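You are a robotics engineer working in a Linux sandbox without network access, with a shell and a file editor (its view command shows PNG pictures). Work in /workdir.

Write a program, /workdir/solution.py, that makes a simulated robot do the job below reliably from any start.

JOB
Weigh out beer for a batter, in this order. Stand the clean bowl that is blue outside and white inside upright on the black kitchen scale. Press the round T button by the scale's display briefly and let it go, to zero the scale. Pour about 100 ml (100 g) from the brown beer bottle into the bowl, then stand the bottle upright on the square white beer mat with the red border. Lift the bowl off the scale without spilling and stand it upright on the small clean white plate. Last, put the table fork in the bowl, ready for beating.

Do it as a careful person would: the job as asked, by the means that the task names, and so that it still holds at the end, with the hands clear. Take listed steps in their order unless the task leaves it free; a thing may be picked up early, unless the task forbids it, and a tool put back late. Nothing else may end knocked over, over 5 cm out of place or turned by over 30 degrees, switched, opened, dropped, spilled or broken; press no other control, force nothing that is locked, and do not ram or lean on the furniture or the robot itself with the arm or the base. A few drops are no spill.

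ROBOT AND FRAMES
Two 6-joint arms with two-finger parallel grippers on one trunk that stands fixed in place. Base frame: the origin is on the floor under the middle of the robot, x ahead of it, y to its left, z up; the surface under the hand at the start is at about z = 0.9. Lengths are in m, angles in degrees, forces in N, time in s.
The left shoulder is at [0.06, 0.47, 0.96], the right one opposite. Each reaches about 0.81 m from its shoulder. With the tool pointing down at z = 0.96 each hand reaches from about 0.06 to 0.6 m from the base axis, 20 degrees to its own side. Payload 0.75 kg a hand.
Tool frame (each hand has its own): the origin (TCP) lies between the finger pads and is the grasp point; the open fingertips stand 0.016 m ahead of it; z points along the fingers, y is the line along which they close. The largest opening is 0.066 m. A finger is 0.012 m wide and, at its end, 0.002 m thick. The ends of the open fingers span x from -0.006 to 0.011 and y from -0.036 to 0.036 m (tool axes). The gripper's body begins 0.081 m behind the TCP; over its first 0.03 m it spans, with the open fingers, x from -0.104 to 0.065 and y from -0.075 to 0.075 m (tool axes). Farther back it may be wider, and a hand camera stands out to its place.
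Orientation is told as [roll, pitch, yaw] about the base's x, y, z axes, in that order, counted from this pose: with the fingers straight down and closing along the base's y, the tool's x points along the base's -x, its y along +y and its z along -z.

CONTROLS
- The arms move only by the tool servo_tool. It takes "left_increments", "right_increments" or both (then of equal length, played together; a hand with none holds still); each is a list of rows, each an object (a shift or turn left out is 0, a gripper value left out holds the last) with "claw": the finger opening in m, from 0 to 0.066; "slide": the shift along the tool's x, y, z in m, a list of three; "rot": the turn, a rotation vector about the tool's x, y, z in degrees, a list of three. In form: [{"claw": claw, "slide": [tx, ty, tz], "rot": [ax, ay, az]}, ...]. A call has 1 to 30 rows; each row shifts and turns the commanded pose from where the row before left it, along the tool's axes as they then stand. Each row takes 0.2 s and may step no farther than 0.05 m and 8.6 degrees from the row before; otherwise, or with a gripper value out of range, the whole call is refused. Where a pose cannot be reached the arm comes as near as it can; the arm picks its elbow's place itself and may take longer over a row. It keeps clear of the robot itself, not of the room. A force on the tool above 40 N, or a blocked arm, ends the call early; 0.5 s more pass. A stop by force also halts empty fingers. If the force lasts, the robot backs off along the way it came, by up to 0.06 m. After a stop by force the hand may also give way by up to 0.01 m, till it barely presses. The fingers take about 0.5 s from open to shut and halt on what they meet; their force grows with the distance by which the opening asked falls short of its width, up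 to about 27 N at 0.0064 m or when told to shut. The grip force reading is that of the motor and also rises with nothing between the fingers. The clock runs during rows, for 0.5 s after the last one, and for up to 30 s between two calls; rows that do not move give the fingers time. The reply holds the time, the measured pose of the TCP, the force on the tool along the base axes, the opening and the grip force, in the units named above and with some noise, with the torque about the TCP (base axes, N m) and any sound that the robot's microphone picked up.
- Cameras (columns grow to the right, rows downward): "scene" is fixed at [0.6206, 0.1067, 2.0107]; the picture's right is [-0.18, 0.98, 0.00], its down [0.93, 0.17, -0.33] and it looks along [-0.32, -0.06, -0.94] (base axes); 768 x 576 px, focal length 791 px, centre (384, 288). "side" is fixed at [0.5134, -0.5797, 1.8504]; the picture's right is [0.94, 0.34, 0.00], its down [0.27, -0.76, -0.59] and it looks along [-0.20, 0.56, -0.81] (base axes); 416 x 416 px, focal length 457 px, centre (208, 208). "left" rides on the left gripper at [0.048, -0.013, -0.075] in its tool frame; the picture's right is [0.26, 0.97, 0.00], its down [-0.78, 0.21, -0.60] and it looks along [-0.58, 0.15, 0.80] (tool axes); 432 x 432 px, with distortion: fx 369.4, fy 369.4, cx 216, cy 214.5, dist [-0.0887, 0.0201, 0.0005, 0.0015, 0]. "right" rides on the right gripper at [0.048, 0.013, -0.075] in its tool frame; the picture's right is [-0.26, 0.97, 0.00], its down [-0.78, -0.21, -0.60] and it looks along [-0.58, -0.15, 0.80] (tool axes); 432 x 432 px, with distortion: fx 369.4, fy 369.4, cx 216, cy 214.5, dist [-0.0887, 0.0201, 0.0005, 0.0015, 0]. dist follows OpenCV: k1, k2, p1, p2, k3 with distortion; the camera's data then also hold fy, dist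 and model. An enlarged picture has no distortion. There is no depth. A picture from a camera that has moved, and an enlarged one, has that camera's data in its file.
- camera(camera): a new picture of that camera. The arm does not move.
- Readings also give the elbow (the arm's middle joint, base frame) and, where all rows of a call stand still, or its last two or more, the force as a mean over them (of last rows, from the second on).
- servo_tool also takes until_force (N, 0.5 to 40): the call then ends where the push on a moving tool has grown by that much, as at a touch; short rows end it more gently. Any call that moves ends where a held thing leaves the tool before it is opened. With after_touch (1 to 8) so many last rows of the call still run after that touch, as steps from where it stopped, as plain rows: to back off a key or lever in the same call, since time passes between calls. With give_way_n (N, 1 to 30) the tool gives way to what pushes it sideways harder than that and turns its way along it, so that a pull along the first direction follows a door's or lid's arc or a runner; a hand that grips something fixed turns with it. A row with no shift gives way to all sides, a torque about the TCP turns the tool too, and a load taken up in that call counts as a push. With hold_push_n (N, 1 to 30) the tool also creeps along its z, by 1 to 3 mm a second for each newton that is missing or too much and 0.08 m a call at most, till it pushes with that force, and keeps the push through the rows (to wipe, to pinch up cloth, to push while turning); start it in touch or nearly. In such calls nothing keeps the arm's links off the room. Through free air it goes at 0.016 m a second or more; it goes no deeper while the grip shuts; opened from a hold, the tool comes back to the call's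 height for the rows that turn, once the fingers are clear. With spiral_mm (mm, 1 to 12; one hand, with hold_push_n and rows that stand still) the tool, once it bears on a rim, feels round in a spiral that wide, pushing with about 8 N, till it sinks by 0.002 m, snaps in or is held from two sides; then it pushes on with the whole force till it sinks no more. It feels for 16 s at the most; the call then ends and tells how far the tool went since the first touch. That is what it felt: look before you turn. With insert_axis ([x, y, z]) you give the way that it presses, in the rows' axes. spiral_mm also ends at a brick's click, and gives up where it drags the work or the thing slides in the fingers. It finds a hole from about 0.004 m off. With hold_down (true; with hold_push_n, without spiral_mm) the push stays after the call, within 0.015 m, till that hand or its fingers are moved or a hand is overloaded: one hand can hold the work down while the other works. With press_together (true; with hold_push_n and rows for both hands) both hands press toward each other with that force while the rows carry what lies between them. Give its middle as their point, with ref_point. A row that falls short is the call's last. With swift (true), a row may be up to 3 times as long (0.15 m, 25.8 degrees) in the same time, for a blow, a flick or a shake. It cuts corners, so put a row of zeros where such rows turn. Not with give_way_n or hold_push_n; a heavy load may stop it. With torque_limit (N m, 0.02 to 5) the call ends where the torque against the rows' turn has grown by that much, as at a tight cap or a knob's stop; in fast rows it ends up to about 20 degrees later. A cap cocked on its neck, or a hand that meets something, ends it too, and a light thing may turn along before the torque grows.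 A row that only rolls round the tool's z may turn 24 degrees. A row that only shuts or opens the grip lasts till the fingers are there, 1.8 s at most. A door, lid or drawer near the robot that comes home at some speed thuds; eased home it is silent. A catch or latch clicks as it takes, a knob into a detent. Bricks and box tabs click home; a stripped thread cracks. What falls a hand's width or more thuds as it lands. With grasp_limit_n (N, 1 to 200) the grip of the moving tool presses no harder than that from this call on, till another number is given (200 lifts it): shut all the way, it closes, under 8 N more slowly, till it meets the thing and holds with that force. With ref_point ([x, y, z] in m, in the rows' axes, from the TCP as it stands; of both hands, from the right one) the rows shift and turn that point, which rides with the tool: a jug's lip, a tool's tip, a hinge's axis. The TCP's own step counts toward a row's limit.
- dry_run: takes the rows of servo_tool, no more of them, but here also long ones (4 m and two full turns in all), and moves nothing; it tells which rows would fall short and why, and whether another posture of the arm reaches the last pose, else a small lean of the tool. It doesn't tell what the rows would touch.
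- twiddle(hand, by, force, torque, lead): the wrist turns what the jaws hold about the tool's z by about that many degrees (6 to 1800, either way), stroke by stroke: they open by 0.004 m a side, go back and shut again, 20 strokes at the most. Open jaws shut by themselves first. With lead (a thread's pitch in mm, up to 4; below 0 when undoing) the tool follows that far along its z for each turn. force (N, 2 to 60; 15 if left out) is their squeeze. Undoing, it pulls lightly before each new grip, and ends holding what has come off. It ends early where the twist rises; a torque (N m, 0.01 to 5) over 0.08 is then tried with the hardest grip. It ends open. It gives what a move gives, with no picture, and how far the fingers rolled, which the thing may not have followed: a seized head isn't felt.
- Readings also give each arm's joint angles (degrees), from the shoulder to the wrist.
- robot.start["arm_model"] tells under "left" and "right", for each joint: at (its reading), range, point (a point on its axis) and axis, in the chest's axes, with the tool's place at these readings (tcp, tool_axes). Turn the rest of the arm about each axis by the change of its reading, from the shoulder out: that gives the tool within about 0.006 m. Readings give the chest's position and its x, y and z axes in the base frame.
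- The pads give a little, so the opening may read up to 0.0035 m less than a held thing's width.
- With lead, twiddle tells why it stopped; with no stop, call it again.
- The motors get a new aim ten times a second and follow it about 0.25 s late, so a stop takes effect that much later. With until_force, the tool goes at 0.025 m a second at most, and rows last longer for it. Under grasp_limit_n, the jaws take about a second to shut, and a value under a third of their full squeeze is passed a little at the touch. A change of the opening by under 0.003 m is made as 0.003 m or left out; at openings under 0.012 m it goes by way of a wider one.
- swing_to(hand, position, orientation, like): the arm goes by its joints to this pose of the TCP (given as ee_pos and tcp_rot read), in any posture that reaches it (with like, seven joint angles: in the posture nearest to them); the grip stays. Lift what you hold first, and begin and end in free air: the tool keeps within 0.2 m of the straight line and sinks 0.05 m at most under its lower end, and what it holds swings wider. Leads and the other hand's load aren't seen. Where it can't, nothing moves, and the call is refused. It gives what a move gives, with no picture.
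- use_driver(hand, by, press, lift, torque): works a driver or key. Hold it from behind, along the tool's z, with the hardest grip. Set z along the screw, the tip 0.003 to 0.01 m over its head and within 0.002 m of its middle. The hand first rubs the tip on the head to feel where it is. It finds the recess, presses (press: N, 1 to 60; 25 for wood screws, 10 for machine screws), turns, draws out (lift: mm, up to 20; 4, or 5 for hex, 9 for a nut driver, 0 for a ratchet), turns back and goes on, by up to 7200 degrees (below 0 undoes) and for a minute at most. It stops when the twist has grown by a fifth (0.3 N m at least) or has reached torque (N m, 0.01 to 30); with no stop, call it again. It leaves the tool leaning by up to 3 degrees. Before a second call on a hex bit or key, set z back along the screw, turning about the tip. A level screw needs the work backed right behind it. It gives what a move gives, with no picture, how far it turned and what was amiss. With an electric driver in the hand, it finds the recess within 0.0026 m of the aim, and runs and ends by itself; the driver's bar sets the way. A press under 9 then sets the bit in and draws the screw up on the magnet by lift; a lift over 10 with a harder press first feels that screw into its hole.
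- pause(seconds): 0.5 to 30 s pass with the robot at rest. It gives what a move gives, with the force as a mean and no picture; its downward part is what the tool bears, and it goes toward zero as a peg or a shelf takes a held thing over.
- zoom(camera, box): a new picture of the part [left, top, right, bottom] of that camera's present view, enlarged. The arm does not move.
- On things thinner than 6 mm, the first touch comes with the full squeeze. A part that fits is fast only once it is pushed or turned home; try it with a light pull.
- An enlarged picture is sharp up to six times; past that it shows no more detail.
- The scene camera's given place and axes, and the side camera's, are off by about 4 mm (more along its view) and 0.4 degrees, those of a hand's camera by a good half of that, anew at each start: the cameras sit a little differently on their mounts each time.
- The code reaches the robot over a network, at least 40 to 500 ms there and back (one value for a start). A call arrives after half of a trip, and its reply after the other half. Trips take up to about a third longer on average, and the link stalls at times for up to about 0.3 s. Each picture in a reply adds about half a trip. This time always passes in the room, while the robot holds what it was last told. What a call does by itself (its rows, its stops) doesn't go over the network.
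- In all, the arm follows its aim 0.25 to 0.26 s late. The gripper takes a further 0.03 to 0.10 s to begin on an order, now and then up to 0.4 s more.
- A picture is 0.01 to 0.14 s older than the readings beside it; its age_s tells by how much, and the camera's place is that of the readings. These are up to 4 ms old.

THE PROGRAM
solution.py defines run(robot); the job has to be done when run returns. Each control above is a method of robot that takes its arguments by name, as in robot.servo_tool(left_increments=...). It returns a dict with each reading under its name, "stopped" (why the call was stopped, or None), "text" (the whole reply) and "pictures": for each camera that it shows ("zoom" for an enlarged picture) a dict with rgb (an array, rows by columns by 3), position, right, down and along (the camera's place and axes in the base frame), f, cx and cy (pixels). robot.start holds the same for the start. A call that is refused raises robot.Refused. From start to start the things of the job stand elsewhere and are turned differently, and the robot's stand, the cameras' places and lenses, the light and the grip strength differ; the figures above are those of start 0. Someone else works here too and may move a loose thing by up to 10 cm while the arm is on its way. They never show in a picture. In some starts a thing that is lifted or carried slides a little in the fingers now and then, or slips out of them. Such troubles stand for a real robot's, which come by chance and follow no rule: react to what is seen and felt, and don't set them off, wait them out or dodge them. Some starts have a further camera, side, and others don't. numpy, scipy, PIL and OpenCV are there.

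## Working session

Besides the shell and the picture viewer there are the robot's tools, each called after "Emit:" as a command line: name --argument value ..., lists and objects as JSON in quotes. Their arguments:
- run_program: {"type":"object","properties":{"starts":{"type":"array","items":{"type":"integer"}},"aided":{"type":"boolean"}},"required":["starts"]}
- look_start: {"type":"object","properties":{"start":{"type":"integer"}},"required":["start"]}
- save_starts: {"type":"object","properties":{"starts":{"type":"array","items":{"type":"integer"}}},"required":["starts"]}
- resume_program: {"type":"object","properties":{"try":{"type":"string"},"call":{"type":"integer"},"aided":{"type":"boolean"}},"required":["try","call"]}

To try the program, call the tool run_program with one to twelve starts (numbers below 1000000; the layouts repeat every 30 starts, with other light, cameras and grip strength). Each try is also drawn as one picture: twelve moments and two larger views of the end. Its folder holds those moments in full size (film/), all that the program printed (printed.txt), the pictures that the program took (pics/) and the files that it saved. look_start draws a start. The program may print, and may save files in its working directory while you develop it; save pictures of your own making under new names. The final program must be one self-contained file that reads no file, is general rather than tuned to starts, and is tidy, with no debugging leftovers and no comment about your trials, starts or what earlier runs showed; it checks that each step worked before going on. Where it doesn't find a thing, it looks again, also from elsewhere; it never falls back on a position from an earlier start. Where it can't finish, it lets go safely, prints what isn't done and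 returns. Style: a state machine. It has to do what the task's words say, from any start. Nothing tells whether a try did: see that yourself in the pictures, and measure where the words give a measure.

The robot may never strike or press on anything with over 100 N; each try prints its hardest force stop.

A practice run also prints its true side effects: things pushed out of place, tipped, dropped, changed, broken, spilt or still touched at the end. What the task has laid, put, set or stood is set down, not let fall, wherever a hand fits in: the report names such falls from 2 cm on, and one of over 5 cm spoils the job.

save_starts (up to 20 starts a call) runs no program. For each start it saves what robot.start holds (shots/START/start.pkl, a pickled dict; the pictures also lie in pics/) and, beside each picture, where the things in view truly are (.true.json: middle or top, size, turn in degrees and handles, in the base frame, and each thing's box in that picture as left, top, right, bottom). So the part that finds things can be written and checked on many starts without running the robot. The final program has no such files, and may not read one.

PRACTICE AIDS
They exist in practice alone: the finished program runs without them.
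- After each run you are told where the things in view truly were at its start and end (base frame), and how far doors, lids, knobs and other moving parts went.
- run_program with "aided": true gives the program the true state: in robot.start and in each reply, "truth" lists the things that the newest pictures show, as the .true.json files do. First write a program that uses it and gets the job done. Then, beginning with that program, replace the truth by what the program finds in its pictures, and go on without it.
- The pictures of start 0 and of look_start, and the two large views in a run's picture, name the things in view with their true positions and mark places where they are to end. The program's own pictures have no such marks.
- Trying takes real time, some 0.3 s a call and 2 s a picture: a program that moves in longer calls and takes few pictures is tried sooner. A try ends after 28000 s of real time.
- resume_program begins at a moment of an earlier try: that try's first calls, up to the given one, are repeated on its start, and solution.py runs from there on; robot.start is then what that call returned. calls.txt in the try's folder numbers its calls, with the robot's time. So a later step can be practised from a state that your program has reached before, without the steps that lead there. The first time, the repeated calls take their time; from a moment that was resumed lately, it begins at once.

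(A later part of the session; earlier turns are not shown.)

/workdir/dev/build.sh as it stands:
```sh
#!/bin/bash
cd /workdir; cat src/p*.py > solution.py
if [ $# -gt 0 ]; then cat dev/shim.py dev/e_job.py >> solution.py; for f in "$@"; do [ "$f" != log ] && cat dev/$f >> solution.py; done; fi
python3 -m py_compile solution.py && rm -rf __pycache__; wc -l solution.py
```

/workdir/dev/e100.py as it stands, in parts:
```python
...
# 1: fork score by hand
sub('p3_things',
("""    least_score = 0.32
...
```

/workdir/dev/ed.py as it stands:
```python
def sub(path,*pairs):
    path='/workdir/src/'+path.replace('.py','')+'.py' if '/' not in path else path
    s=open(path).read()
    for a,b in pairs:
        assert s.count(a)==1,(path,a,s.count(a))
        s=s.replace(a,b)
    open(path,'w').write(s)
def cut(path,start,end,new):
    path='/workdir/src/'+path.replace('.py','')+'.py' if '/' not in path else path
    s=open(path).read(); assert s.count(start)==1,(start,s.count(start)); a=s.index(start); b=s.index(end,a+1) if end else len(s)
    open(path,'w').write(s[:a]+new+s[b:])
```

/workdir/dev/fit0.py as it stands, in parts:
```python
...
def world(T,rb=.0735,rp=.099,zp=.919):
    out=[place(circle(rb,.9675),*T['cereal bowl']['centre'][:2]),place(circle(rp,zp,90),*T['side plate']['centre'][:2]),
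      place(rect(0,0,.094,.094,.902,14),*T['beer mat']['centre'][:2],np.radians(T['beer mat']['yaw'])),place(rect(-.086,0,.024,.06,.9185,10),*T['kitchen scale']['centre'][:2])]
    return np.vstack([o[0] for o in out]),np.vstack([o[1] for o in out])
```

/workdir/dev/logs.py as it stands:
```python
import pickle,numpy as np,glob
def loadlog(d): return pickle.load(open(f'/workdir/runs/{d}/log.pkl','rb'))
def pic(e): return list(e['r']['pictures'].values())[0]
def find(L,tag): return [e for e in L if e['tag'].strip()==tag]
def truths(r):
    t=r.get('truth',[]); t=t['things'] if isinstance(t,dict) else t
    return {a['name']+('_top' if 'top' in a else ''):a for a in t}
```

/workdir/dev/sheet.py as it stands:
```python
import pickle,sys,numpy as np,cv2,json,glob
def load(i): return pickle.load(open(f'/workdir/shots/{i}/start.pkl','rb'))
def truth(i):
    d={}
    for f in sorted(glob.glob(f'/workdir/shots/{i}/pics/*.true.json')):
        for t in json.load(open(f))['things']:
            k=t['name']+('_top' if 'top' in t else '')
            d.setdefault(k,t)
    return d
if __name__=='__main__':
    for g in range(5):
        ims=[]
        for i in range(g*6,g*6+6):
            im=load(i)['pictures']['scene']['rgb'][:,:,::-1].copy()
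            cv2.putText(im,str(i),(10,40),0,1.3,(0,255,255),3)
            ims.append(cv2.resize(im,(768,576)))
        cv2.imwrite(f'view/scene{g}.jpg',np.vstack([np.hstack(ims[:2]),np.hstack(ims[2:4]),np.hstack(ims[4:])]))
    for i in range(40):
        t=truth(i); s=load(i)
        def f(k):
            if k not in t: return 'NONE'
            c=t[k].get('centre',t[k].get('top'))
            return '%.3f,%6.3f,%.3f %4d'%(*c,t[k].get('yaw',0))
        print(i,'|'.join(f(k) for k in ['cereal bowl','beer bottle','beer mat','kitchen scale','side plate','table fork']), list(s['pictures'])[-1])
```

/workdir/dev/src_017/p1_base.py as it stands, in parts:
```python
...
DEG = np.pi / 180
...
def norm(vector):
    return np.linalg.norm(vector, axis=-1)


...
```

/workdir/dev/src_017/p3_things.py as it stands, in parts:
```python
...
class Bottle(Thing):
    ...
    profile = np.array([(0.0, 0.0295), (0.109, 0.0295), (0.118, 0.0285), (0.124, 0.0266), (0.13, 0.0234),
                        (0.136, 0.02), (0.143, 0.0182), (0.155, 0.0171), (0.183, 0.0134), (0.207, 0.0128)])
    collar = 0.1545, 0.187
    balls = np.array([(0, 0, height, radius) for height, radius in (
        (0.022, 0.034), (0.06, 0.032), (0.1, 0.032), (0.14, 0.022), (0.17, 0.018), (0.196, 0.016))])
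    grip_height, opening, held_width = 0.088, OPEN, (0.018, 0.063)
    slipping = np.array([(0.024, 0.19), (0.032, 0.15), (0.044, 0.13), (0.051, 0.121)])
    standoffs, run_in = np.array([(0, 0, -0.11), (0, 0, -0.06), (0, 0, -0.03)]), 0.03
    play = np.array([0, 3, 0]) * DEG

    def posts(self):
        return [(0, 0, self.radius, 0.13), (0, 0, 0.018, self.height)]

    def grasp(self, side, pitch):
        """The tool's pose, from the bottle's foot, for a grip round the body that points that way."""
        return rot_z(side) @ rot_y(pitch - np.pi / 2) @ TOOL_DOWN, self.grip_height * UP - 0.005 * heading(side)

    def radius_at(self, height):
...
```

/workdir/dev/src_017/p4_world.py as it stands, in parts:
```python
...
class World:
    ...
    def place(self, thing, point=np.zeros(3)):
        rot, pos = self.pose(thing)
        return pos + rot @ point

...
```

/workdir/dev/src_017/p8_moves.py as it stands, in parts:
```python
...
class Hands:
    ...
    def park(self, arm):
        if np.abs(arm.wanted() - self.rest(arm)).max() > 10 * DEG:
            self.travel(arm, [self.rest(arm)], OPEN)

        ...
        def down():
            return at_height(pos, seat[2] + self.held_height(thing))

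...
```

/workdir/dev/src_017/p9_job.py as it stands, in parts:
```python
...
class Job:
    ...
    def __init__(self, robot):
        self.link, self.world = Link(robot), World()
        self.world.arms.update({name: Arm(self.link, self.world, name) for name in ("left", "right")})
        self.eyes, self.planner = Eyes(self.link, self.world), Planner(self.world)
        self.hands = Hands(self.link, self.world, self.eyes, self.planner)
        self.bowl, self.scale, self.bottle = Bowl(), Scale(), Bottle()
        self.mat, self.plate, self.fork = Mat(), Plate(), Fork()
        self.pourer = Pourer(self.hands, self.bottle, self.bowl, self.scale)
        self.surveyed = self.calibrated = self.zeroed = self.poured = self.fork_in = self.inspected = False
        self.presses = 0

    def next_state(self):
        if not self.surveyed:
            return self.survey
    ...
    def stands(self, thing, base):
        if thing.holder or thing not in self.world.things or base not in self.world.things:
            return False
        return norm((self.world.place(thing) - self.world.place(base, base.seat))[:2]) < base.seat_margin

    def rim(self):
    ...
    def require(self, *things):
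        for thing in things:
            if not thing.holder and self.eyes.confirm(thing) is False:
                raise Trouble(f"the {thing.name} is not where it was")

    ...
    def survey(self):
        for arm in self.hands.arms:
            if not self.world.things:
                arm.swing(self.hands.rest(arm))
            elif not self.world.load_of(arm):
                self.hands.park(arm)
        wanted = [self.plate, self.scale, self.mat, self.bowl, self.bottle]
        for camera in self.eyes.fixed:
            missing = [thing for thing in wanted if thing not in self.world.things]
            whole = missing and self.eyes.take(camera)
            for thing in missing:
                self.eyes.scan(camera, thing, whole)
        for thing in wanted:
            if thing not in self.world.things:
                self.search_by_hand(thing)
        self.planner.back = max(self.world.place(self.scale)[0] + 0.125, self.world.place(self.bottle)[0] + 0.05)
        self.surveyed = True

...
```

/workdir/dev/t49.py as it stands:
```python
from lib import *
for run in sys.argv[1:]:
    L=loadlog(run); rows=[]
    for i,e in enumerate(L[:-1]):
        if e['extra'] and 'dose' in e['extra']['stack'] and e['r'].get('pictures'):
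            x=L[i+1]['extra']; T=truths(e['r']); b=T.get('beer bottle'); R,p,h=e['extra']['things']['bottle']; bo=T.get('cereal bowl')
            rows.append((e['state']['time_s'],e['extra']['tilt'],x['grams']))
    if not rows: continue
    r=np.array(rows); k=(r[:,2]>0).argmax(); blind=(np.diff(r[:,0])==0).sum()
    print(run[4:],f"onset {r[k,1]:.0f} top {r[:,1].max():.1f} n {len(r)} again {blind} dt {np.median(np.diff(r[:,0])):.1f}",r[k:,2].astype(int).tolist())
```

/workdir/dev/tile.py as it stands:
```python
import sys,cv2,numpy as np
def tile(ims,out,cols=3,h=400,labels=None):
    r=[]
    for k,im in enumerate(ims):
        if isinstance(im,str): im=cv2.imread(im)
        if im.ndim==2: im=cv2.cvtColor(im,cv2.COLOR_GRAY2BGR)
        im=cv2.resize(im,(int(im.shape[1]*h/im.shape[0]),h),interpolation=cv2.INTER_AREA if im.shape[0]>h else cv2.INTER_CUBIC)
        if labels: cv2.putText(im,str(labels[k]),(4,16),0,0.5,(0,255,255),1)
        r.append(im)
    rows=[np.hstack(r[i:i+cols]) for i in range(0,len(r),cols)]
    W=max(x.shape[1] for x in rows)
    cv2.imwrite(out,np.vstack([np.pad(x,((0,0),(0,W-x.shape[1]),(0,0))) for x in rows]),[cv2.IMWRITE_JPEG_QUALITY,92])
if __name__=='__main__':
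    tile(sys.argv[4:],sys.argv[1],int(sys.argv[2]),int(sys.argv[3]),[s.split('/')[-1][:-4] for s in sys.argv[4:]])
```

Emit:
run_program --starts '[5408]' --aided true

```text
start 5408: the program ran to its end; ended at 458 s after 277 calls; force stops 0; side effects: none; picture: runs/018_start5408/film.png
truly, at the start (base frame, m): cereal bowl middle [0.348, 0.13, 0.934], turned -20.0 degrees; kitchen scale pan top [0.428, -0.09, 0.918], turned -90.0 degrees; kitchen scale tare button middle [0.324, -0.145, 0.919], slid to -0.0 (shut 0.0, open 0.002); beer bottle middle [0.548, 0.127, 1.004], turned -51.0 degrees; beer mat middle [0.376, 0.291, 0.902], turned -4.0 degrees; side plate top [0.42, -0.29, 0.906], turned -90.0 degrees; table fork middle [0.266, -0.295, 0.907], turned -84.0 degrees; kitchen scale middle [0.41, -0.09, 0.909], turned -90.0 degrees; side plate middle [0.42, -0.29, 0.91], turned -90.0 degrees; patterned tumbler middle [0.652, 0.059, 0.946], turned -78.0 degrees
truly, at the end (base frame, m): cereal bowl middle [0.421, -0.287, 0.94], turned -72.0 degrees; kitchen scale pan top [0.428, -0.09, 0.918], turned -90.0 degrees; kitchen scale tare button middle [0.324, -0.145, 0.919], slid to -0.0 (shut 0.0, open 0.002); beer bottle middle [0.372, 0.283, 1.006], turned -34.0 degrees; beer mat middle [0.382, 0.288, 0.902], turned -6.0 degrees; side plate top [0.42, -0.29, 0.906], turned -90.0 degrees; table fork middle [0.449, -0.24, 0.963], turned -122.0 degrees; sink plug middle [0.365, 0.63, 0.913], turned -90.0 degrees; spoon middle [0.375, 0.8, 0.909], turned -78.0 degrees; kitchen scale middle [0.41, -0.09, 0.909], turned -90.0 degrees
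truly, parts that move: kitchen scale tare button slides from 0 (shut) to 2 (open) mm: -0 at the start, -0 to -0 on the way, -0 at the end; sprayer plunger slides from 0 (shut) to 85 (open) mm: 0 at the start, 0 to 0 on the way, 0 at the end; dishwasher power button slides from 0 (shut) to 2 (open) mm: -0 at the start, -0 to -0 on the way, -0 at the end; dishwasher program dial turns from 0 (shut) to 240 (open) degrees: 0 at the start, 0 to 0 on the way, 0 at the end; dishwasher start button slides from 0 (shut) to 2 (open) mm: -0 at the start, -0 to -0 on the way, -0 at the end; dishwasher door turns from 0 (shut) to 88 (open) degrees: -0 at the start, -0 to -0 on the way, -0 at the end
```

```bash
cd /workdir/dev; export OMP_NUM_THREADS=1 OPENBLAS_NUM_THREADS=1; cat ../runs/018_start5408/out.txt; python3 t59.py 018; cat > t61.py <<'E'
from lib import *
for run in sys.argv[1:]:
    L=loadlog(run); print(run); M=None
    for i,e in enumerate(L[:-1]):
        x=L[i+1]['extra']; T=truths(e['r']); M=T.get('beer mat',M); B=T.get('beer bottle')
        if not e['extra'] or 'bottle_to_mat' not in e['extra']['stack'] or not B: continue
        rb,eb=np.array(x['things']['bottle'][0]),np.array(x['things']['bottle'][1]); em=np.array(x['things']['mat'][1])
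        mid=eb+rb@(0,0,.104)
        print('  ',i,e['tag'][:12].ljust(12),'/'.join(e['extra']['stack'][-5:-3]).ljust(26),'B',np.round(np.array(B['centre'])*1000),'M',np.round(np.array(M['centre'])*1000),'midErr',np.round((mid-B['centre'])*1000),'foot-mid',np.round((eb-mid)[:2]*1000),'tilt',B['tilt'],'matErr',np.round((em-M['centre'])[:2]*1000))
E
python3 t61.py 018_start5408 | cut -c1-200
```

```text
   0.0 s  survey
   6.6 s  calibrate
  62.5 s  bowl to scale
 133.7 s  zero scale
 173.5 s  pour
 264.3 s  bottle to mat
 294.4 s  bowl to plate
 347.4 s  fork to bowl
 400.3 s  inspect
 400.3 s  bottle to mat
Done. The scale showed 99 g of beer.
8_start5408 l 27 tr -0,-1(0,-1)/1 mo -7,-1(0,-2)/1 se -8,-2(-1,0)/1 mo -10,-0(1,-3)/0 se -10,-0(1,-3)/0 le -12,1(1,-3)/1 mo -12,1(1,-3)/1 tr -2,-2(-0,1)/4 mo -2,-1(0,1)/4 mo -4,-1(3,-2)/3 se -3,-2(3,-2)/3 le -11,0(3,-2)/1 mo -11,0(3,-2)/1 | matErr -0,1
018_start5408
   164 zoom scene b <genexpr>/spots            B [ 432.   61. 1056.] M [376. 291. 902.] midErr [ 0.  0. -1.] foot-mid [-0. -1.] tilt 0 matErr [1. 0.]
   165 servo_tool b watch/travel               B [ 432.   62. 1056.] M [376. 291. 902.] midErr [ 0. -0. -0.] foot-mid [-0. -1.] tilt 0 matErr [1. 0.]
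   166 zoom scene b bottle_to_mat/measure_held B [ 432.   62. 1057.] M [376. 291. 902.] midErr [ 0. -0.  0.] foot-mid [ 0. -1.] tilt 0 matErr [2. 0.]
   167 camera left  bottle_to_mat/measure_held B [ 432.   62. 1057.] M [376. 291. 902.] midErr [ 1. -0. -1.] foot-mid [ 2. -1.] tilt 0 matErr [2. 0.]
   168 servo_tool b stand/travel               B [ 376.  290. 1051.] M [376. 291. 902.] midErr [ 1.  1. -0.] foot-mid [ 1. -1.] tilt 1 matErr [2. 0.]
   169 camera right <genexpr>/spots            B [ 376.  290. 1051.] M [376. 291. 902.] midErr [ 1.  1. -0.] foot-mid [ 1. -1.] tilt 1 matErr [ 1. -0.]
   170 zoom scene b stand/measure_held         B [ 376.  291. 1051.] M [376. 291. 902.] midErr [1. 0. 5.] foot-mid [ 2. -1.] tilt 1 matErr [ 1. -0.]
   171 camera left  stand/measure_held         B [ 376.  291. 1051.] M [376. 291. 902.] midErr [3. 1. 2.] foot-mid [5. 1.] tilt 1 matErr [ 1. -0.]
   172 servo_tool b set_down/move              B [ 370.  287. 1028.] M [376. 291. 902.] midErr [3. 2. 2.] foot-mid [ 5. -0.] tilt 1 matErr [ 1. -0.]
   173 servo_tool b set_down/settle            B [ 370.  286. 1022.] M [376. 291. 902.] midErr [3. 2. 2.] foot-mid [4. 2.] tilt 1 matErr [ 1. -0.]
   174 servo_tool b set_down/move              B [ 370.  284. 1007.] M [379. 289. 902.] midErr [4. 2. 1.] foot-mid [6. 2.] tilt 0 matErr [-2.  2.]
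   175 servo_tool b stand/set_down             B [ 370.  284. 1007.] M [379. 289. 902.] midErr [4. 2. 1.] foot-mid [6. 2.] tilt 0 matErr [-2.  2.]
   176 servo_tool b set_down/let_go            B [ 368.  284. 1006.] M [379. 289. 902.] midErr [12.  5.  0.] foot-mid [0. 0.] tilt 1 matErr [-2.  2.]
   177 servo_tool b shift/move                 B [ 368.  284. 1006.] M [379. 289. 902.] midErr [12.  5.  0.] foot-mid [0. 0.] tilt 1 matErr [-2.  2.]
   178 camera left  bottle_to_mat/spots        B [ 368.  284. 1006.] M [379. 289. 902.] midErr [1. 2. 0.] foot-mid [ 0. -0.] tilt 1 matErr [-1.  2.]
   179 servo_tool b park/travel                B [ 368.  284. 1006.] M [379. 289. 902.] midErr [1. 2. 0.] foot-mid [ 0. -0.] tilt 1 matErr [-1.  2.]
   180 servo_tool b park/travel                B [ 368.  284. 1006.] M [379. 289. 902.] midErr [1. 2. 0.] foot-mid [ 0. -0.] tilt 1 matErr [-1.  2.]
   181 zoom scene b <genexpr>/spots            B [ 368.  284. 1006.] M [379. 289. 902.] midErr [-2.  2.  0.] foot-mid [ 0. -0.] tilt 1 matErr [2. 0.]
   182 zoom scene b <genexpr>/spots            B [ 368.  284. 1006.] M [379. 289. 902.] midErr [-2.  2.  0.] foot-mid [ 0. -0.] tilt 1 matErr [2. 0.]
   246 zoom scene b <genexpr>/spots            B [ 368.  284. 1006.] M [379. 289. 902.] midErr [-2.  2.  0.] foot-mid [ 0. -0.] tilt 1 matErr [2. 1.]
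   247 servo_tool b take_bottle/travel         B [ 368.  284. 1006.] M [379. 289. 902.] midErr [-2.  2.  0.] foot-mid [ 0. -0.] tilt 1 matErr [2. 1.]
   248 servo_tool b take_bottle/travel         B [ 368.  284. 1006.] M [379. 289. 902.] midErr [-2.  2.  0.] foot-mid [ 0. -0.] tilt 1 matErr [2. 1.]
   249 camera left  <lambda>/spots             B [ 368.  284. 1006.] M [379. 289. 902.] midErr [-0.  2.  0.] foot-mid [ 0. -0.] tilt 1 matErr [2. 1.]
   250 servo_tool b go/move                    B [ 368.  284. 1006.] M [379. 289. 902.] midErr [-0.  2.  0.] foot-mid [ 0. -0.] tilt 1 matErr [2. 1.]
   251 camera left  <lambda>/spots             B [ 368.  284. 1006.] M [379. 289. 902.] midErr [-1.  1.  0.] foot-mid [ 0. -0.] tilt 1 matErr [2. 1.]
   252 servo_tool b go/move                    B [ 368.  284. 1006.] M [379. 289. 902.] midErr [-1.  1.  0.] foot-mid [ 0. -0.] tilt 1 matErr [2. 1.]
   253 camera left  <lambda>/spots             B [ 368.  284. 1006.] M [379. 289. 902.] midErr [-1.  1.  0.] foot-mid [ 0. -0.] tilt 1 matErr [2. 1.]
   254 servo_tool b go/move                    B [ 368.  284. 1006.] M [379. 289. 902.] midErr [-1.  1.  0.] foot-mid [ 0. -0.] tilt 1 matErr [2. 1.]
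   255 servo_tool b take_bottle/take           B [ 368.  284. 1006.] M [379. 289. 902.] midErr [-0.  1.  0.] foot-mid [ 0. -0.] tilt 1 matErr [2. 1.]
   256 servo_tool b shift/move                 B [ 368.  284. 1045.] M [379. 289. 902.] midErr [-0.  1.  1.] foot-mid [-1.  1.] tilt 1 matErr [2. 1.]
   257 zoom scene b has_slid/measure_held      B [ 368.  284. 1045.] M [379. 289. 902.] midErr [-1.  2.  2.] foot-mid [-0.  1.] tilt 1 matErr [2. 1.]
   258 camera left  has_slid/measure_held      B [ 368.  284. 1046.] M [379. 289. 902.] midErr [3. 3. 2.] foot-mid [6. 3.] tilt 1 matErr [2. 1.]
   259 zoom scene b <genexpr>/spots            B [ 368.  284. 1046.] M [379. 289. 902.] midErr [3. 3. 2.] foot-mid [6. 3.] tilt 1 matErr [2. 1.]
   260 servo_tool b watch/travel               B [ 369.  284. 1048.] M [379. 289. 902.] midErr [2. 2. 2.] foot-mid [7. 3.] tilt 1 matErr [2. 1.]
   261 servo_tool b watch/travel               B [ 369.  284. 1048.] M [379. 289. 902.] midErr [2. 2. 3.] foot-mid [7. 2.] tilt 1 matErr [2. 1.]
   262 zoom scene b bottle_to_mat/measure_held B [ 369.  284. 1048.] M [379. 289. 902.] midErr [2. 2. 4.] foot-mid [7. 2.] tilt 1 matErr [2. 1.]
   263 camera left  bottle_to_mat/measure_held B [ 369.  284. 1048.] M [379. 289. 902.] midErr [2. 3. 2.] foot-mid [8. 3.] tilt 1 matErr [2. 1.]
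   264 servo_tool b stand/travel               B [ 378.  286. 1046.] M [379. 289. 902.] midErr [3. 3. 1.] foot-mid [-1.  1.] tilt 4 matErr [2. 1.]
   265 camera right <genexpr>/spots            B [ 378.  287. 1045.] M [379. 289. 902.] midErr [3. 2. 2.] foot-mid [-1.  1.] tilt 4 matErr [2. 0.]
   266 zoom scene b stand/measure_held         B [ 378.  287. 1046.] M [379. 289. 902.] midErr [4. 3. 3.] foot-mid [-2.  0.] tilt 4 matErr [2. 0.]
   267 camera left  stand/measure_held         B [ 378.  287. 1046.] M [379. 289. 902.] midErr [4. 3. 2.] foot-mid [-1.  0.] tilt 4 matErr [ 2. -0.]
   268 servo_tool b set_down/move              B [ 378.  287. 1024.] M [379. 289. 902.] midErr [4. 4. 2.] foot-mid [-1. -1.] tilt 4 matErr [ 2. -0.]
   269 servo_tool b set_down/move              B [ 379.  285. 1008.] M [382. 288. 902.] midErr [4. 4. 2.] foot-mid [ 1. -0.] tilt 3 matErr [-1.  1.]
   270 servo_tool b stand/set_down             B [ 380.  285. 1008.] M [382. 288. 902.] midErr [3. 4. 2.] foot-mid [ 1. -0.] tilt 3 matErr [-1.  1.]
   271 servo_tool b set_down/let_go            B [ 372.  283. 1006.] M [382. 288. 902.] midErr [12.  6.  0.] foot-mid [0. 0.] tilt 1 matErr [-1.  1.]
   272 servo_tool b shift/move                 B [ 372.  283. 1006.] M [382. 288. 902.] midErr [12.  6.  0.] foot-mid [0. 0.] tilt 1 matErr [-1.  1.]
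   273 camera left  bottle_to_mat/spots        B [ 372.  283. 1006.] M [382. 288. 902.] midErr [0. 2. 0.] foot-mid [ 0. -0.] tilt 1 matErr [-1.  1.]
   274 servo_tool b park/travel                B [ 372.  283. 1006.] M [382. 288. 902.] midErr [0. 2. 0.] foot-mid [ 0. -0.] tilt 1 matErr [-1.  1.]
   275 servo_tool b park/travel                B [ 372.  283. 1006.] M [382. 288. 902.] midErr [0. 2. 0.] foot-mid [ 0. -0.] tilt 1 matErr [-1.  1.]
   276 zoom scene b <genexpr>/spots            B [ 372.  283. 1006.] M [382. 288. 902.] midErr [-2.  2.  0.] foot-mid [ 0. -0.] tilt 1 matErr [2. 1.]
```

```bash
cd /workdir/dev; cat > e105.py <<'E'
from ed import *
sub('p3_things', ('    play = np.array([0, 3, 0]) * DEG\n', '    play = np.array([0, 0.5, 0]) * DEG\n'))
sub('p9_job',
    ('''        self.presses = 0

''', '''        self.presses = 0
        self.tried, self.approved = set(), set()

'''),
    ('''        return norm((self.world.place(thing) - self.world.place(base, base.seat))[:2]) < base.seat_margin
''', '''        margin = base.seat_margin * (1.4 if base in self.approved else 1)
        return norm((self.world.place(thing) - self.world.place(base, base.seat))[:2]) < margin

    def review(self, thing, base):
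        """Look at a thing that has been set down. Once well placed, or after a second try, it gets more leeway."""
        self.require(thing, base)
        if self.stands(thing, base) or base in self.tried:
            self.approved.add(base)
        self.tried.add(base)
'''),
    ('''        hands.park(arm)
        self.require(bowl, base)
''', '''        hands.park(arm)
        self.review(bowl, base)
'''),
    ('''        hands.park(arm)
        self.require(bottle, self.mat)
''', '''        hands.park(arm)
        self.review(bottle, self.mat)
'''))
E
PYTHONPATH=. python3 e105.py; cd ..; diff -r dev/src_017 src; bash dev/build.sh log; cat dev/fuzz.sh
```

```text
diff -r dev/src_017/p3_things.py src/p3_things.py
151c151
<     play = np.array([0, 3, 0]) * DEG
---
>     play = np.array([0, 0.5, 0]) * DEG
diff -r dev/src_017/p9_job.py src/p9_job.py
18a19
>         self.tried, self.approved = set(), set()
62c63,71
<         return norm((self.world.place(thing) - self.world.place(base, base.seat))[:2]) < base.seat_margin
---
>         margin = base.seat_margin * (1.4 if base in self.approved else 1)
>         return norm((self.world.place(thing) - self.world.place(base, base.seat))[:2]) < margin
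> 
>     def review(self, thing, base):
>         """Look at a thing that has been set down. Once well placed, or after a second try, it gets more leeway."""
>         self.require(thing, base)
>         if self.stands(thing, base) or base in self.tried:
>             self.approved.add(base)
>         self.tried.add(base)
157c166
<         self.require(bowl, base)
---
>         self.review(bowl, base)
243c252
<         self.require(bottle, self.mat)
---
>         self.review(bottle, self.mat)
2208 solution.py
export OMP_NUM_THREADS=1 OPENBLAS_NUM_THREADS=1; cd /workdir
python3 dev/fake.py "range($1,$2,2)" > /tmp/a.txt & python3 dev/fake.py "range($1+1,$2,2)" > /tmp/b.txt; wait; cat /tmp/a.txt /tmp/b.txt | sort -n | cut -c1-200 | head -30
```

```bash
cd /workdir/dev; export OMP_NUM_THREADS=1 OPENBLAS_NUM_THREADS=1; timeout 560 bash fuzz.sh 0 12; echo rc $?
```

```text
rc 0
```

Emit:
run_program --starts '[5408,45,52,44,22,47]' --aided true

```text
start 5408: the program ran to its end; ended at 405 s after 246 calls; force stops 0; side effects: none; picture: runs/019_start5408/film.png
truly, at the start (base frame, m): cereal bowl middle [0.348, 0.13, 0.934], turned -20.0 degrees; kitchen scale pan top [0.428, -0.09, 0.918], turned -90.0 degrees; kitchen scale tare button middle [0.324, -0.145, 0.919], slid to -0.0 (shut 0.0, open 0.002); beer bottle middle [0.548, 0.127, 1.004], turned -51.0 degrees; beer mat middle [0.376, 0.291, 0.902], turned -4.0 degrees; side plate top [0.42, -0.29, 0.906], turned -90.0 degrees; table fork middle [0.266, -0.295, 0.907], turned -84.0 degrees; kitchen scale middle [0.41, -0.09, 0.909], turned -90.0 degrees; side plate middle [0.42, -0.29, 0.91], turned -90.0 degrees; patterned tumbler middle [0.652, 0.059, 0.946], turned -78.0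 degrees
truly, at the end (base frame, m): cereal bowl middle [0.422, -0.288, 0.94], turned -73.0 degrees; kitchen scale pan top [0.428, -0.09, 0.918], turned -90.0 degrees; kitchen scale tare button middle [0.324, -0.145, 0.919], slid to -0.0 (shut 0.0, open 0.002); beer bottle middle [0.377, 0.287, 1.006], turned -27.0 degrees; beer mat middle [0.378, 0.29, 0.902], turned -4.0 degrees; side plate top [0.42, -0.29, 0.906], turned -90.0 degrees; table fork middle [0.447, -0.245, 0.964], turned -120.0 degrees; sink plug middle [0.365, 0.63, 0.913], turned -90.0 degrees; dish brush middle [0.371, -0.755, 0.916], turned 0.0 degrees
truly, parts that move: kitchen scale tare button slides from 0 (shut) to 2 (open) mm: -0 at the start, -0 to -0 on the way, -0 at the end; sprayer plunger slides from 0 (shut) to 85 (open) mm: 0 at the start, 0 to 0 on the way, 0 at the end; dishwasher power button slides from 0 (shut) to 2 (open) mm: -0 at the start, -0 to -0 on the way, -0 at the end; dishwasher program dial turns from 0 (shut) to 240 (open) degrees: 0 at the start, 0 to 0 on the way, 0 at the end; dishwasher start button slides from 0 (shut) to 2 (open) mm: -0 at the start, -0 to -0 on the way, -0 at the end; dishwasher door turns from 0 (shut) to 88 (open) degrees: -0 at the start, -0 to -0 on the way, -0 at the end

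start 45: the program ran to its end; ended at 367 s after 278 calls; force stops 0; side effects: none; picture: runs/019_start45/film.png
truly, at the start (base frame, m): cereal bowl middle [0.407, 0.136, 0.934], turned -178.0 degrees; kitchen scale pan top [0.428, -0.04, 0.918], turned -90.0 degrees; kitchen scale tare button middle [0.324, -0.095, 0.919], slid to -0.0 (shut 0.0, open 0.002); beer bottle middle [0.544, 0.113, 1.004], turned 51.0 degrees; beer mat middle [0.364, 0.324, 0.902], turned -110.0 degrees; side plate top [0.42, -0.24, 0.906], turned -90.0 degrees; table fork middle [0.252, -0.258, 0.907], turned 85.0 degrees; kitchen scale middle [0.41, -0.04, 0.909], turned -90.0 degrees; side plate middle [0.42, -0.24, 0.91], turned -90.0 degrees
truly, at the end (base frame, m): cereal bowl middle [0.42, -0.24, 0.94], turned 129.0 degrees; kitchen scale pan top [0.428, -0.04, 0.918], turned -90.0 degrees; kitchen scale tare button middle [0.324, -0.095, 0.919], slid to -0.0 (shut 0.0, open 0.002); beer bottle middle [0.362, 0.321, 1.006], turned 78.0 degrees; beer mat middle [0.365, 0.324, 0.902], turned -110.0 degrees; side plate top [0.42, -0.24, 0.906], turned -90.0 degrees; table fork middle [0.436, -0.289, 0.964], turned 109.0 degrees; sink plug middle [0.365, 0.68, 0.913], turned -90.0 degrees; dish brush middle [0.371, -0.705, 0.916], turned 0.0 degrees; spoon middle [0.375, 0.85, 0.909], turned -78.0 degrees
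truly, parts that move: kitchen scale tare button slides from 0 (shut) to 2 (open) mm: -0 at the start, -0 to -0 on the way, -0 at the end; relief valve slides from 0 (shut) to 8 (open) mm: -0 at the start, -0 to -0 on the way, -0 at the end; sprayer plunger slides from 0 (shut) to 85 (open) mm: 0 at the start, 0 to 0 on the way, 0 at the end; soap pump slides from 0 (shut) to 11 (open) mm: -0 at the start, -0 to -0 on the way, -0 at the end; dishwasher start button slides from 0 (shut) to 2 (open) mm: -0 at the start, -0 to -0 on the way, -0 at the end; thumb lever turns from 0 (shut) to 14 (open) degrees: -0 at the start, -0 to -0 on the way, -0 at the end

start 52: the program ran to its end; ended at 308 s after 228 calls; force stops 0; side effects: none; picture: runs/019_start52/film.png
truly, at the start (base frame, m): cereal bowl middle [0.334, 0.196, 0.934], turned -69.0 degrees; kitchen scale pan top [0.428, -0.04, 0.918], turned -90.0 degrees; kitchen scale tare button middle [0.324, -0.095, 0.919], slid to -0.0 (shut 0.0, open 0.002); beer bottle middle [0.515, 0.154, 1.004], turned -106.0 degrees; beer mat middle [0.312, 0.404, 0.901], turned -157.0 degrees; side plate top [0.42, -0.24, 0.906], turned -90.0 degrees; table fork middle [0.249, -0.239, 0.907], turned -89.0 degrees; dish brush middle [0.371, -0.705, 0.916], turned 0.0 degrees; side plate middle [0.42, -0.24, 0.91], turned -90.0 degrees; kitchen scale middle [0.41, -0.04, 0.909], turned -90.0 degrees; relief valve middle [0.628, -0.513, 0.96], slid to -0.0 (shut 0.0, open 0.008); sprayer plunger middle [0.615, -0.529, 0.928], slid to 0.0 (shut 0.0, open 0.085); sprayer pump head middle [0.639, -0.422, 0.945], turned -5.0 degrees; funnel middle [0.605, -0.665, 0.962], turned -90.0 degrees;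 thumb lever middle [0.661, -0.53, 0.912], turned to -0.0 degrees (shut 0.0, open 14.0); patterned tumbler middle [0.652, 0.109, 0.946], turned -78.0 degrees
truly, at the end (base frame, m): cereal bowl middle [0.42, -0.241, 0.94], turned -113.0 degrees; kitchen scale pan top [0.428, -0.04, 0.918], turned -90.0 degrees; kitchen scale tare button middle [0.324, -0.095, 0.919], slid to -0.0 (shut 0.0, open 0.002); beer bottle middle [0.317, 0.408, 1.005], turned -72.0 degrees; beer mat middle [0.312, 0.404, 0.901], turned -157.0 degrees; side plate top [0.42, -0.24, 0.906], turned -90.0 degrees; table fork middle [0.446, -0.195, 0.964], turned -121.0 degrees; dish brush middle [0.371, -0.705, 0.916], turned 0.0 degrees
truly, parts that move: kitchen scale tare button slides from 0 (shut) to 2 (open) mm: -0 at the start, -0 to -0 on the way, -0 at the end; relief valve slides from 0 (shut) to 8 (open) mm: -0 at the start, -0 to -0 on the way, -0 at the end; sprayer plunger slides from 0 (shut) to 85 (open) mm: 0 at the start, 0 to 0 on the way, 0 at the end; thumb lever turns from 0 (shut) to 14 (open) degrees: -0 at the start, -0 to -0 on the way, -0 at the end; dishwasher start button slides from 0 (shut) to 2 (open) mm: -0 at the start, -0 to -0 on the way, -0 at the end; dishwasher door turns from 0 (shut) to 88 (open) degrees: -0 at the start, -0 to -0 on the way, -0 at the end

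start 44: the program ran to its end; ended at 418 s after 275 calls; force stops 0; side effects: none; picture: runs/019_start44/film.png
truly, at the start (base frame, m): cereal bowl middle [0.335, 0.077, 0.934], turned -13.0 degrees; kitchen scale pan top [0.428, -0.14, 0.918], turned -90.0 degrees; kitchen scale tare button middle [0.324, -0.195, 0.919], slid to -0.0 (shut 0.0, open 0.002); beer bottle middle [0.546, 0.011, 1.004], turned 101.0 degrees; beer mat middle [0.289, 0.311, 0.901], turned 85.0 degrees; side plate top [0.411, -0.383, 0.906], turned -92.0 degrees; table fork middle [0.254, -0.394, 0.907], turned -87.0 degrees; sink plug middle [0.365, 0.58, 0.913], turned -90.0 degrees; kitchen scale middle [0.41, -0.14, 0.909], turned -90.0 degrees; side plate middle [0.411, -0.383, 0.91], turned -92.0 degrees; spoon middle [0.375, 0.75, 0.909], turned -78.0 degrees
truly, at the end (base frame, m): cereal bowl middle [0.412, -0.381, 0.94], turned -91.0 degrees; kitchen scale pan top [0.428, -0.14, 0.918], turned -90.0 degrees; kitchen scale tare button middle [0.324, -0.195, 0.919], slid to -0.0 (shut 0.0, open 0.002); beer bottle middle [0.29, 0.309, 1.005], turned 146.0 degrees; beer mat middle [0.289, 0.311, 0.901], turned 85.0 degrees; side plate top [0.411, -0.383, 0.906], turned -92.0 degrees; table fork middle [0.44, -0.335, 0.963], turned -121.0 degrees; dish brush middle [0.371, -0.805, 0.916], turned 0.0 degrees
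truly, parts that move: kitchen scale tare button slides from 0 (shut) to 2 (open) mm: -0 at the start, -0 to -0 on the way, -0 at the end; sprayer plunger slides from 0 (shut) to 85 (open) mm: 0 at the start, 0 to 0 on the way, 0 at the end; dishwasher power button slides from 0 (shut) to 2 (open) mm: -0 at the start, -0 to -0 on the way, -0 at the end; dishwasher program dial turns from 0 (shut) to 240 (open) degrees: 0 at the start, 0 to 0 on the way, 0 at the end; dishwasher start button slides from 0 (shut) to 2 (open) mm: -0 at the start, -0 to -0 on the way, -0 at the end; soap pump slides from 0 (shut) to 11 (open) mm: -0 at the start, -0 to -0 on the way, -0 at the end; mixer tap spout turns from 0 (shut) to 60 (open) degrees: 24 at the start, 24 to 24 on the way, 24 at the end

start 22: the program ran to its end; ended at 343 s after 230 calls; force stops 0; side effects: none; picture: runs/019_start22/film.png
truly, at the start (base frame, m): cereal bowl middle [0.334, 0.196, 0.934], turned -69.0 degrees; kitchen scale pan top [0.428, -0.04, 0.918], turned -90.0 degrees; kitchen scale tare button middle [0.324, -0.095, 0.919], slid to -0.0 (shut 0.0, open 0.002); beer bottle middle [0.515, 0.154, 1.004], turned -106.0 degrees; beer mat middle [0.312, 0.404, 0.901], turned -157.0 degrees; side plate top [0.42, -0.24, 0.906], turned -90.0 degrees; table fork middle [0.249, -0.239, 0.907], turned -89.0 degrees; dish brush middle [0.371, -0.705, 0.916], turned 0.0 degrees; side plate middle [0.42, -0.24, 0.91], turned -90.0 degrees; kitchen scale middle [0.41, -0.04, 0.909], turned -90.0 degrees; relief valve middle [0.628, -0.513, 0.96], slid to -0.0 (shut 0.0, open 0.008); sprayer plunger middle [0.615, -0.529, 0.928], slid to 0.0 (shut 0.0, open 0.085);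 sprayer pump head middle [0.639, -0.422, 0.945], turned -5.0 degrees; funnel middle [0.605, -0.665, 0.962], turned -90.0 degrees; patterned tumbler middle [0.652, 0.109, 0.946], turned -78.0 degrees; thumb lever middle [0.661, -0.53, 0.912], turned to -0.0 degrees (shut 0.0, open 14.0)
truly, at the end (base frame, m): cereal bowl middle [0.419, -0.24, 0.94], turned -109.0 degrees; kitchen scale pan top [0.428, -0.04, 0.918], turned -90.0 degrees; kitchen scale tare button middle [0.324, -0.095, 0.919], slid to -0.0 (shut 0.0, open 0.002); beer bottle middle [0.308, 0.4, 1.005], turned -68.0 degrees; beer mat middle [0.312, 0.404, 0.901], turned -157.0 degrees; side plate top [0.42, -0.24, 0.906], turned -90.0 degrees; table fork middle [0.449, -0.194, 0.963], turned -121.0 degrees; dish brush middle [0.371, -0.705, 0.916], turned 0.0 degrees
truly, parts that move: kitchen scale tare button slides from 0 (shut) to 2 (open) mm: -0 at the start, -0 to -0 on the way, -0 at the end; relief valve slides from 0 (shut) to 8 (open) mm: -0 at the start, -0 to -0 on the way, -0 at the end; sprayer plunger slides from 0 (shut) to 85 (open) mm: 0 at the start, 0 to 0 on the way, 0 at the end; thumb lever turns from 0 (shut) to 14 (open) degrees: -0 at the start, -0 to -0 on the way, -0 at the end; dishwasher start button slides from 0 (shut) to 2 (open) mm: -0 at the start, -0 to -0 on the way, -0 at the end

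start 47: the program ran to its end; ended at 340 s after 242 calls; force stops 0; side effects: none; picture: runs/019_start47/film.png
truly, at the start (base frame, m): cereal bowl middle [0.412, 0.066, 0.934], turned -178.0 degrees; kitchen scale pan top [0.528, -0.14, 0.918], turned -90.0 degrees; kitchen scale tare button middle [0.424, -0.195, 0.919], slid to -0.0 (shut 0.0, open 0.002); beer bottle middle [0.616, 0.005, 1.004], turned 120.0 degrees; beer mat middle [0.43, 0.276, 0.901], turned -96.0 degrees; side plate top [0.52, -0.34, 0.906], turned -90.0 degrees; table fork middle [0.367, -0.469, 0.907], turned 89.0 degrees; sink plug middle [0.465, 0.58, 0.913], turned -90.0 degrees; kitchen scale middle [0.51, -0.14, 0.909], turned -90.0 degrees; side plate middle [0.52, -0.34, 0.91], turned -90.0 degrees; spoon middle [0.475, 0.75, 0.909], turned -78.0 degrees; dishwasher program dial middle [0.348, -0.308, 0.777], turned to 0.0 degrees (shut 0.0, open 240.0)
truly, at the end (base frame, m): cereal bowl middle [0.52, -0.341, 0.94], turned 116.0 degrees; kitchen scale pan top [0.528, -0.14, 0.918], turned -90.0 degrees; kitchen scale tare button middle [0.424, -0.195, 0.919], slid to -0.0 (shut 0.0, open 0.002); beer bottle middle [0.432, 0.273, 1.005], turned 158.0 degrees; beer mat middle [0.43, 0.276, 0.901], turned -96.0 degrees; side plate top [0.52, -0.34, 0.906], turned -90.0 degrees; table fork middle [0.562, -0.377, 0.964], turned 141.0 degrees; spoon middle [0.475, 0.75, 0.909], turned -78.0 degrees; sink plug middle [0.465, 0.58, 0.913], turned -90.0 degrees; dish brush middle [0.471, -0.805, 0.916], turned 0.0 degrees
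truly, parts that move: kitchen scale tare button slides from 0 (shut) to 2 (open) mm: -0 at the start, -0 to -0 on the way, -0 at the end; dishwasher program dial turns from 0 (shut) to 240 (open) degrees: 0 at the start, 0 to 0 on the way, 0 at the end; relief valve slides from 0 (shut) to 8 (open) mm: -0 at the start, -0 to -0 on the way, -0 at the end; dishwasher power button slides from 0 (shut) to 2 (open) mm: -0 at the start, -0 to -0 on the way, -0 at the end; soap pump slides from 0 (shut) to 11 (open) mm: -0 at the start, -0 to -0 on the way, -0 at the end; dishwasher start button slides from 0 (shut) to 2 (open) mm: -0 at the start, -0 to -0 on the way, -0 at the end; sprayer plunger slides from 0 (shut) to 85 (open) mm: 0 at the start, 0 to 0 on the way, 0 at the end
```

```bash
cd /workdir/dev; export OMP_NUM_THREADS=1 OPENBLAS_NUM_THREADS=1; for r in ../runs/019_*; do echo $r; grep -E "trouble|one\b|Done" $r/out.txt; done; python3 t59.py 019; python3 t49.py 019 2>&1 | cut -c1-200 | tail -8
```

```text
../runs/019_start22
Done. The scale showed 98 g of beer.
../runs/019_start44
 293.1 s  trouble: the bowl has slid in the fingers
Done. The scale showed 97 g of beer.
../runs/019_start45
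  72.6 s  trouble: the bowl is not where it was
Done. The scale showed 99 g of beer.
../runs/019_start47
Done. The scale showed 98 g of beer.
../runs/019_start52
Done. The scale showed 98 g of beer.
../runs/019_start5408
Done. The scale showed 100 g of beer.
9_start22 l 50 tr -4,-2(-2,-2)/1 mo -4,-1(-1,-2)/1 mo -4,0(-1,-0)/0 se -5,-0(-1,-0)/0 le -6,0(-1,-0)/0 mo -6,0(-1,-0)/0 | matErr -0,-5
9_start44 l 22 tr 1,-4(1,-7)/2 se 2,-1(-0,-0)/0 mo 1,-0(-0,1)/1 mo 0,-2(1,-0)/0 se 0,-2(1,-0)/0 le 0,-2(1,-0)/0 mo 0,-2(1,-0)/0 | matErr -1,3
9_start45 l 15 tr 2,-1(1,-1)/1 mo -1,-2(1,-3)/1 mo -1,-2(1,-2)/1 se -1,-2(1,-2)/1 le -4,-2(1,-2)/1 mo -4,-2(1,-2)/1 | matErr -1,1
9_start47 l 16 tr 3,-1(1,-1)/1 mo 2,-1(1,-2)/1 mo 1,-2(1,-3)/1 se 1,-2(1,-2)/0 le 1,-3(1,-3)/0 mo 1,-3(1,-3)/0 | matErr -1,-4
9_start52 l 40 tr 3,-1(1,-1)/3 mo 2,-3(-0,-2)/3 se 2,-1(0,2)/3 mo 2,-3(1,-0)/3 se 2,-3(1,-0)/3 le 6,-0(1,-0)/0 mo 6,-0(1,-0)/0 | matErr 2,-7
9_start5408 l 34 tr 1,-1(0,-1)/0 mo 1,-2(1,-1)/1 se 1,-3(0,1)/1 mo -2,-2(0,-2)/0 se -2,-2(0,-2)/0 le -2,-2(0,-2)/1 mo -2,-2(0,-2)/1 | matErr 0,-0
Traceback (most recent call last):
  File "/workdir/dev/t49.py", line 3, in <module>
    L=loadlog(run); rows=[]
  File "/workdir/dev/logs.py", line 2, in loadlog
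    def loadlog(d): return pickle.load(open(f'/workdir/runs/{d}/log.pkl','rb'))
                                       ~~~~^^^^^^^^^^^^^^^^^^^^^^^^^^^^^^^^^^^
FileNotFoundError: [Errno 2] No such file or directory: '/workdir/runs/019/log.pkl'
```

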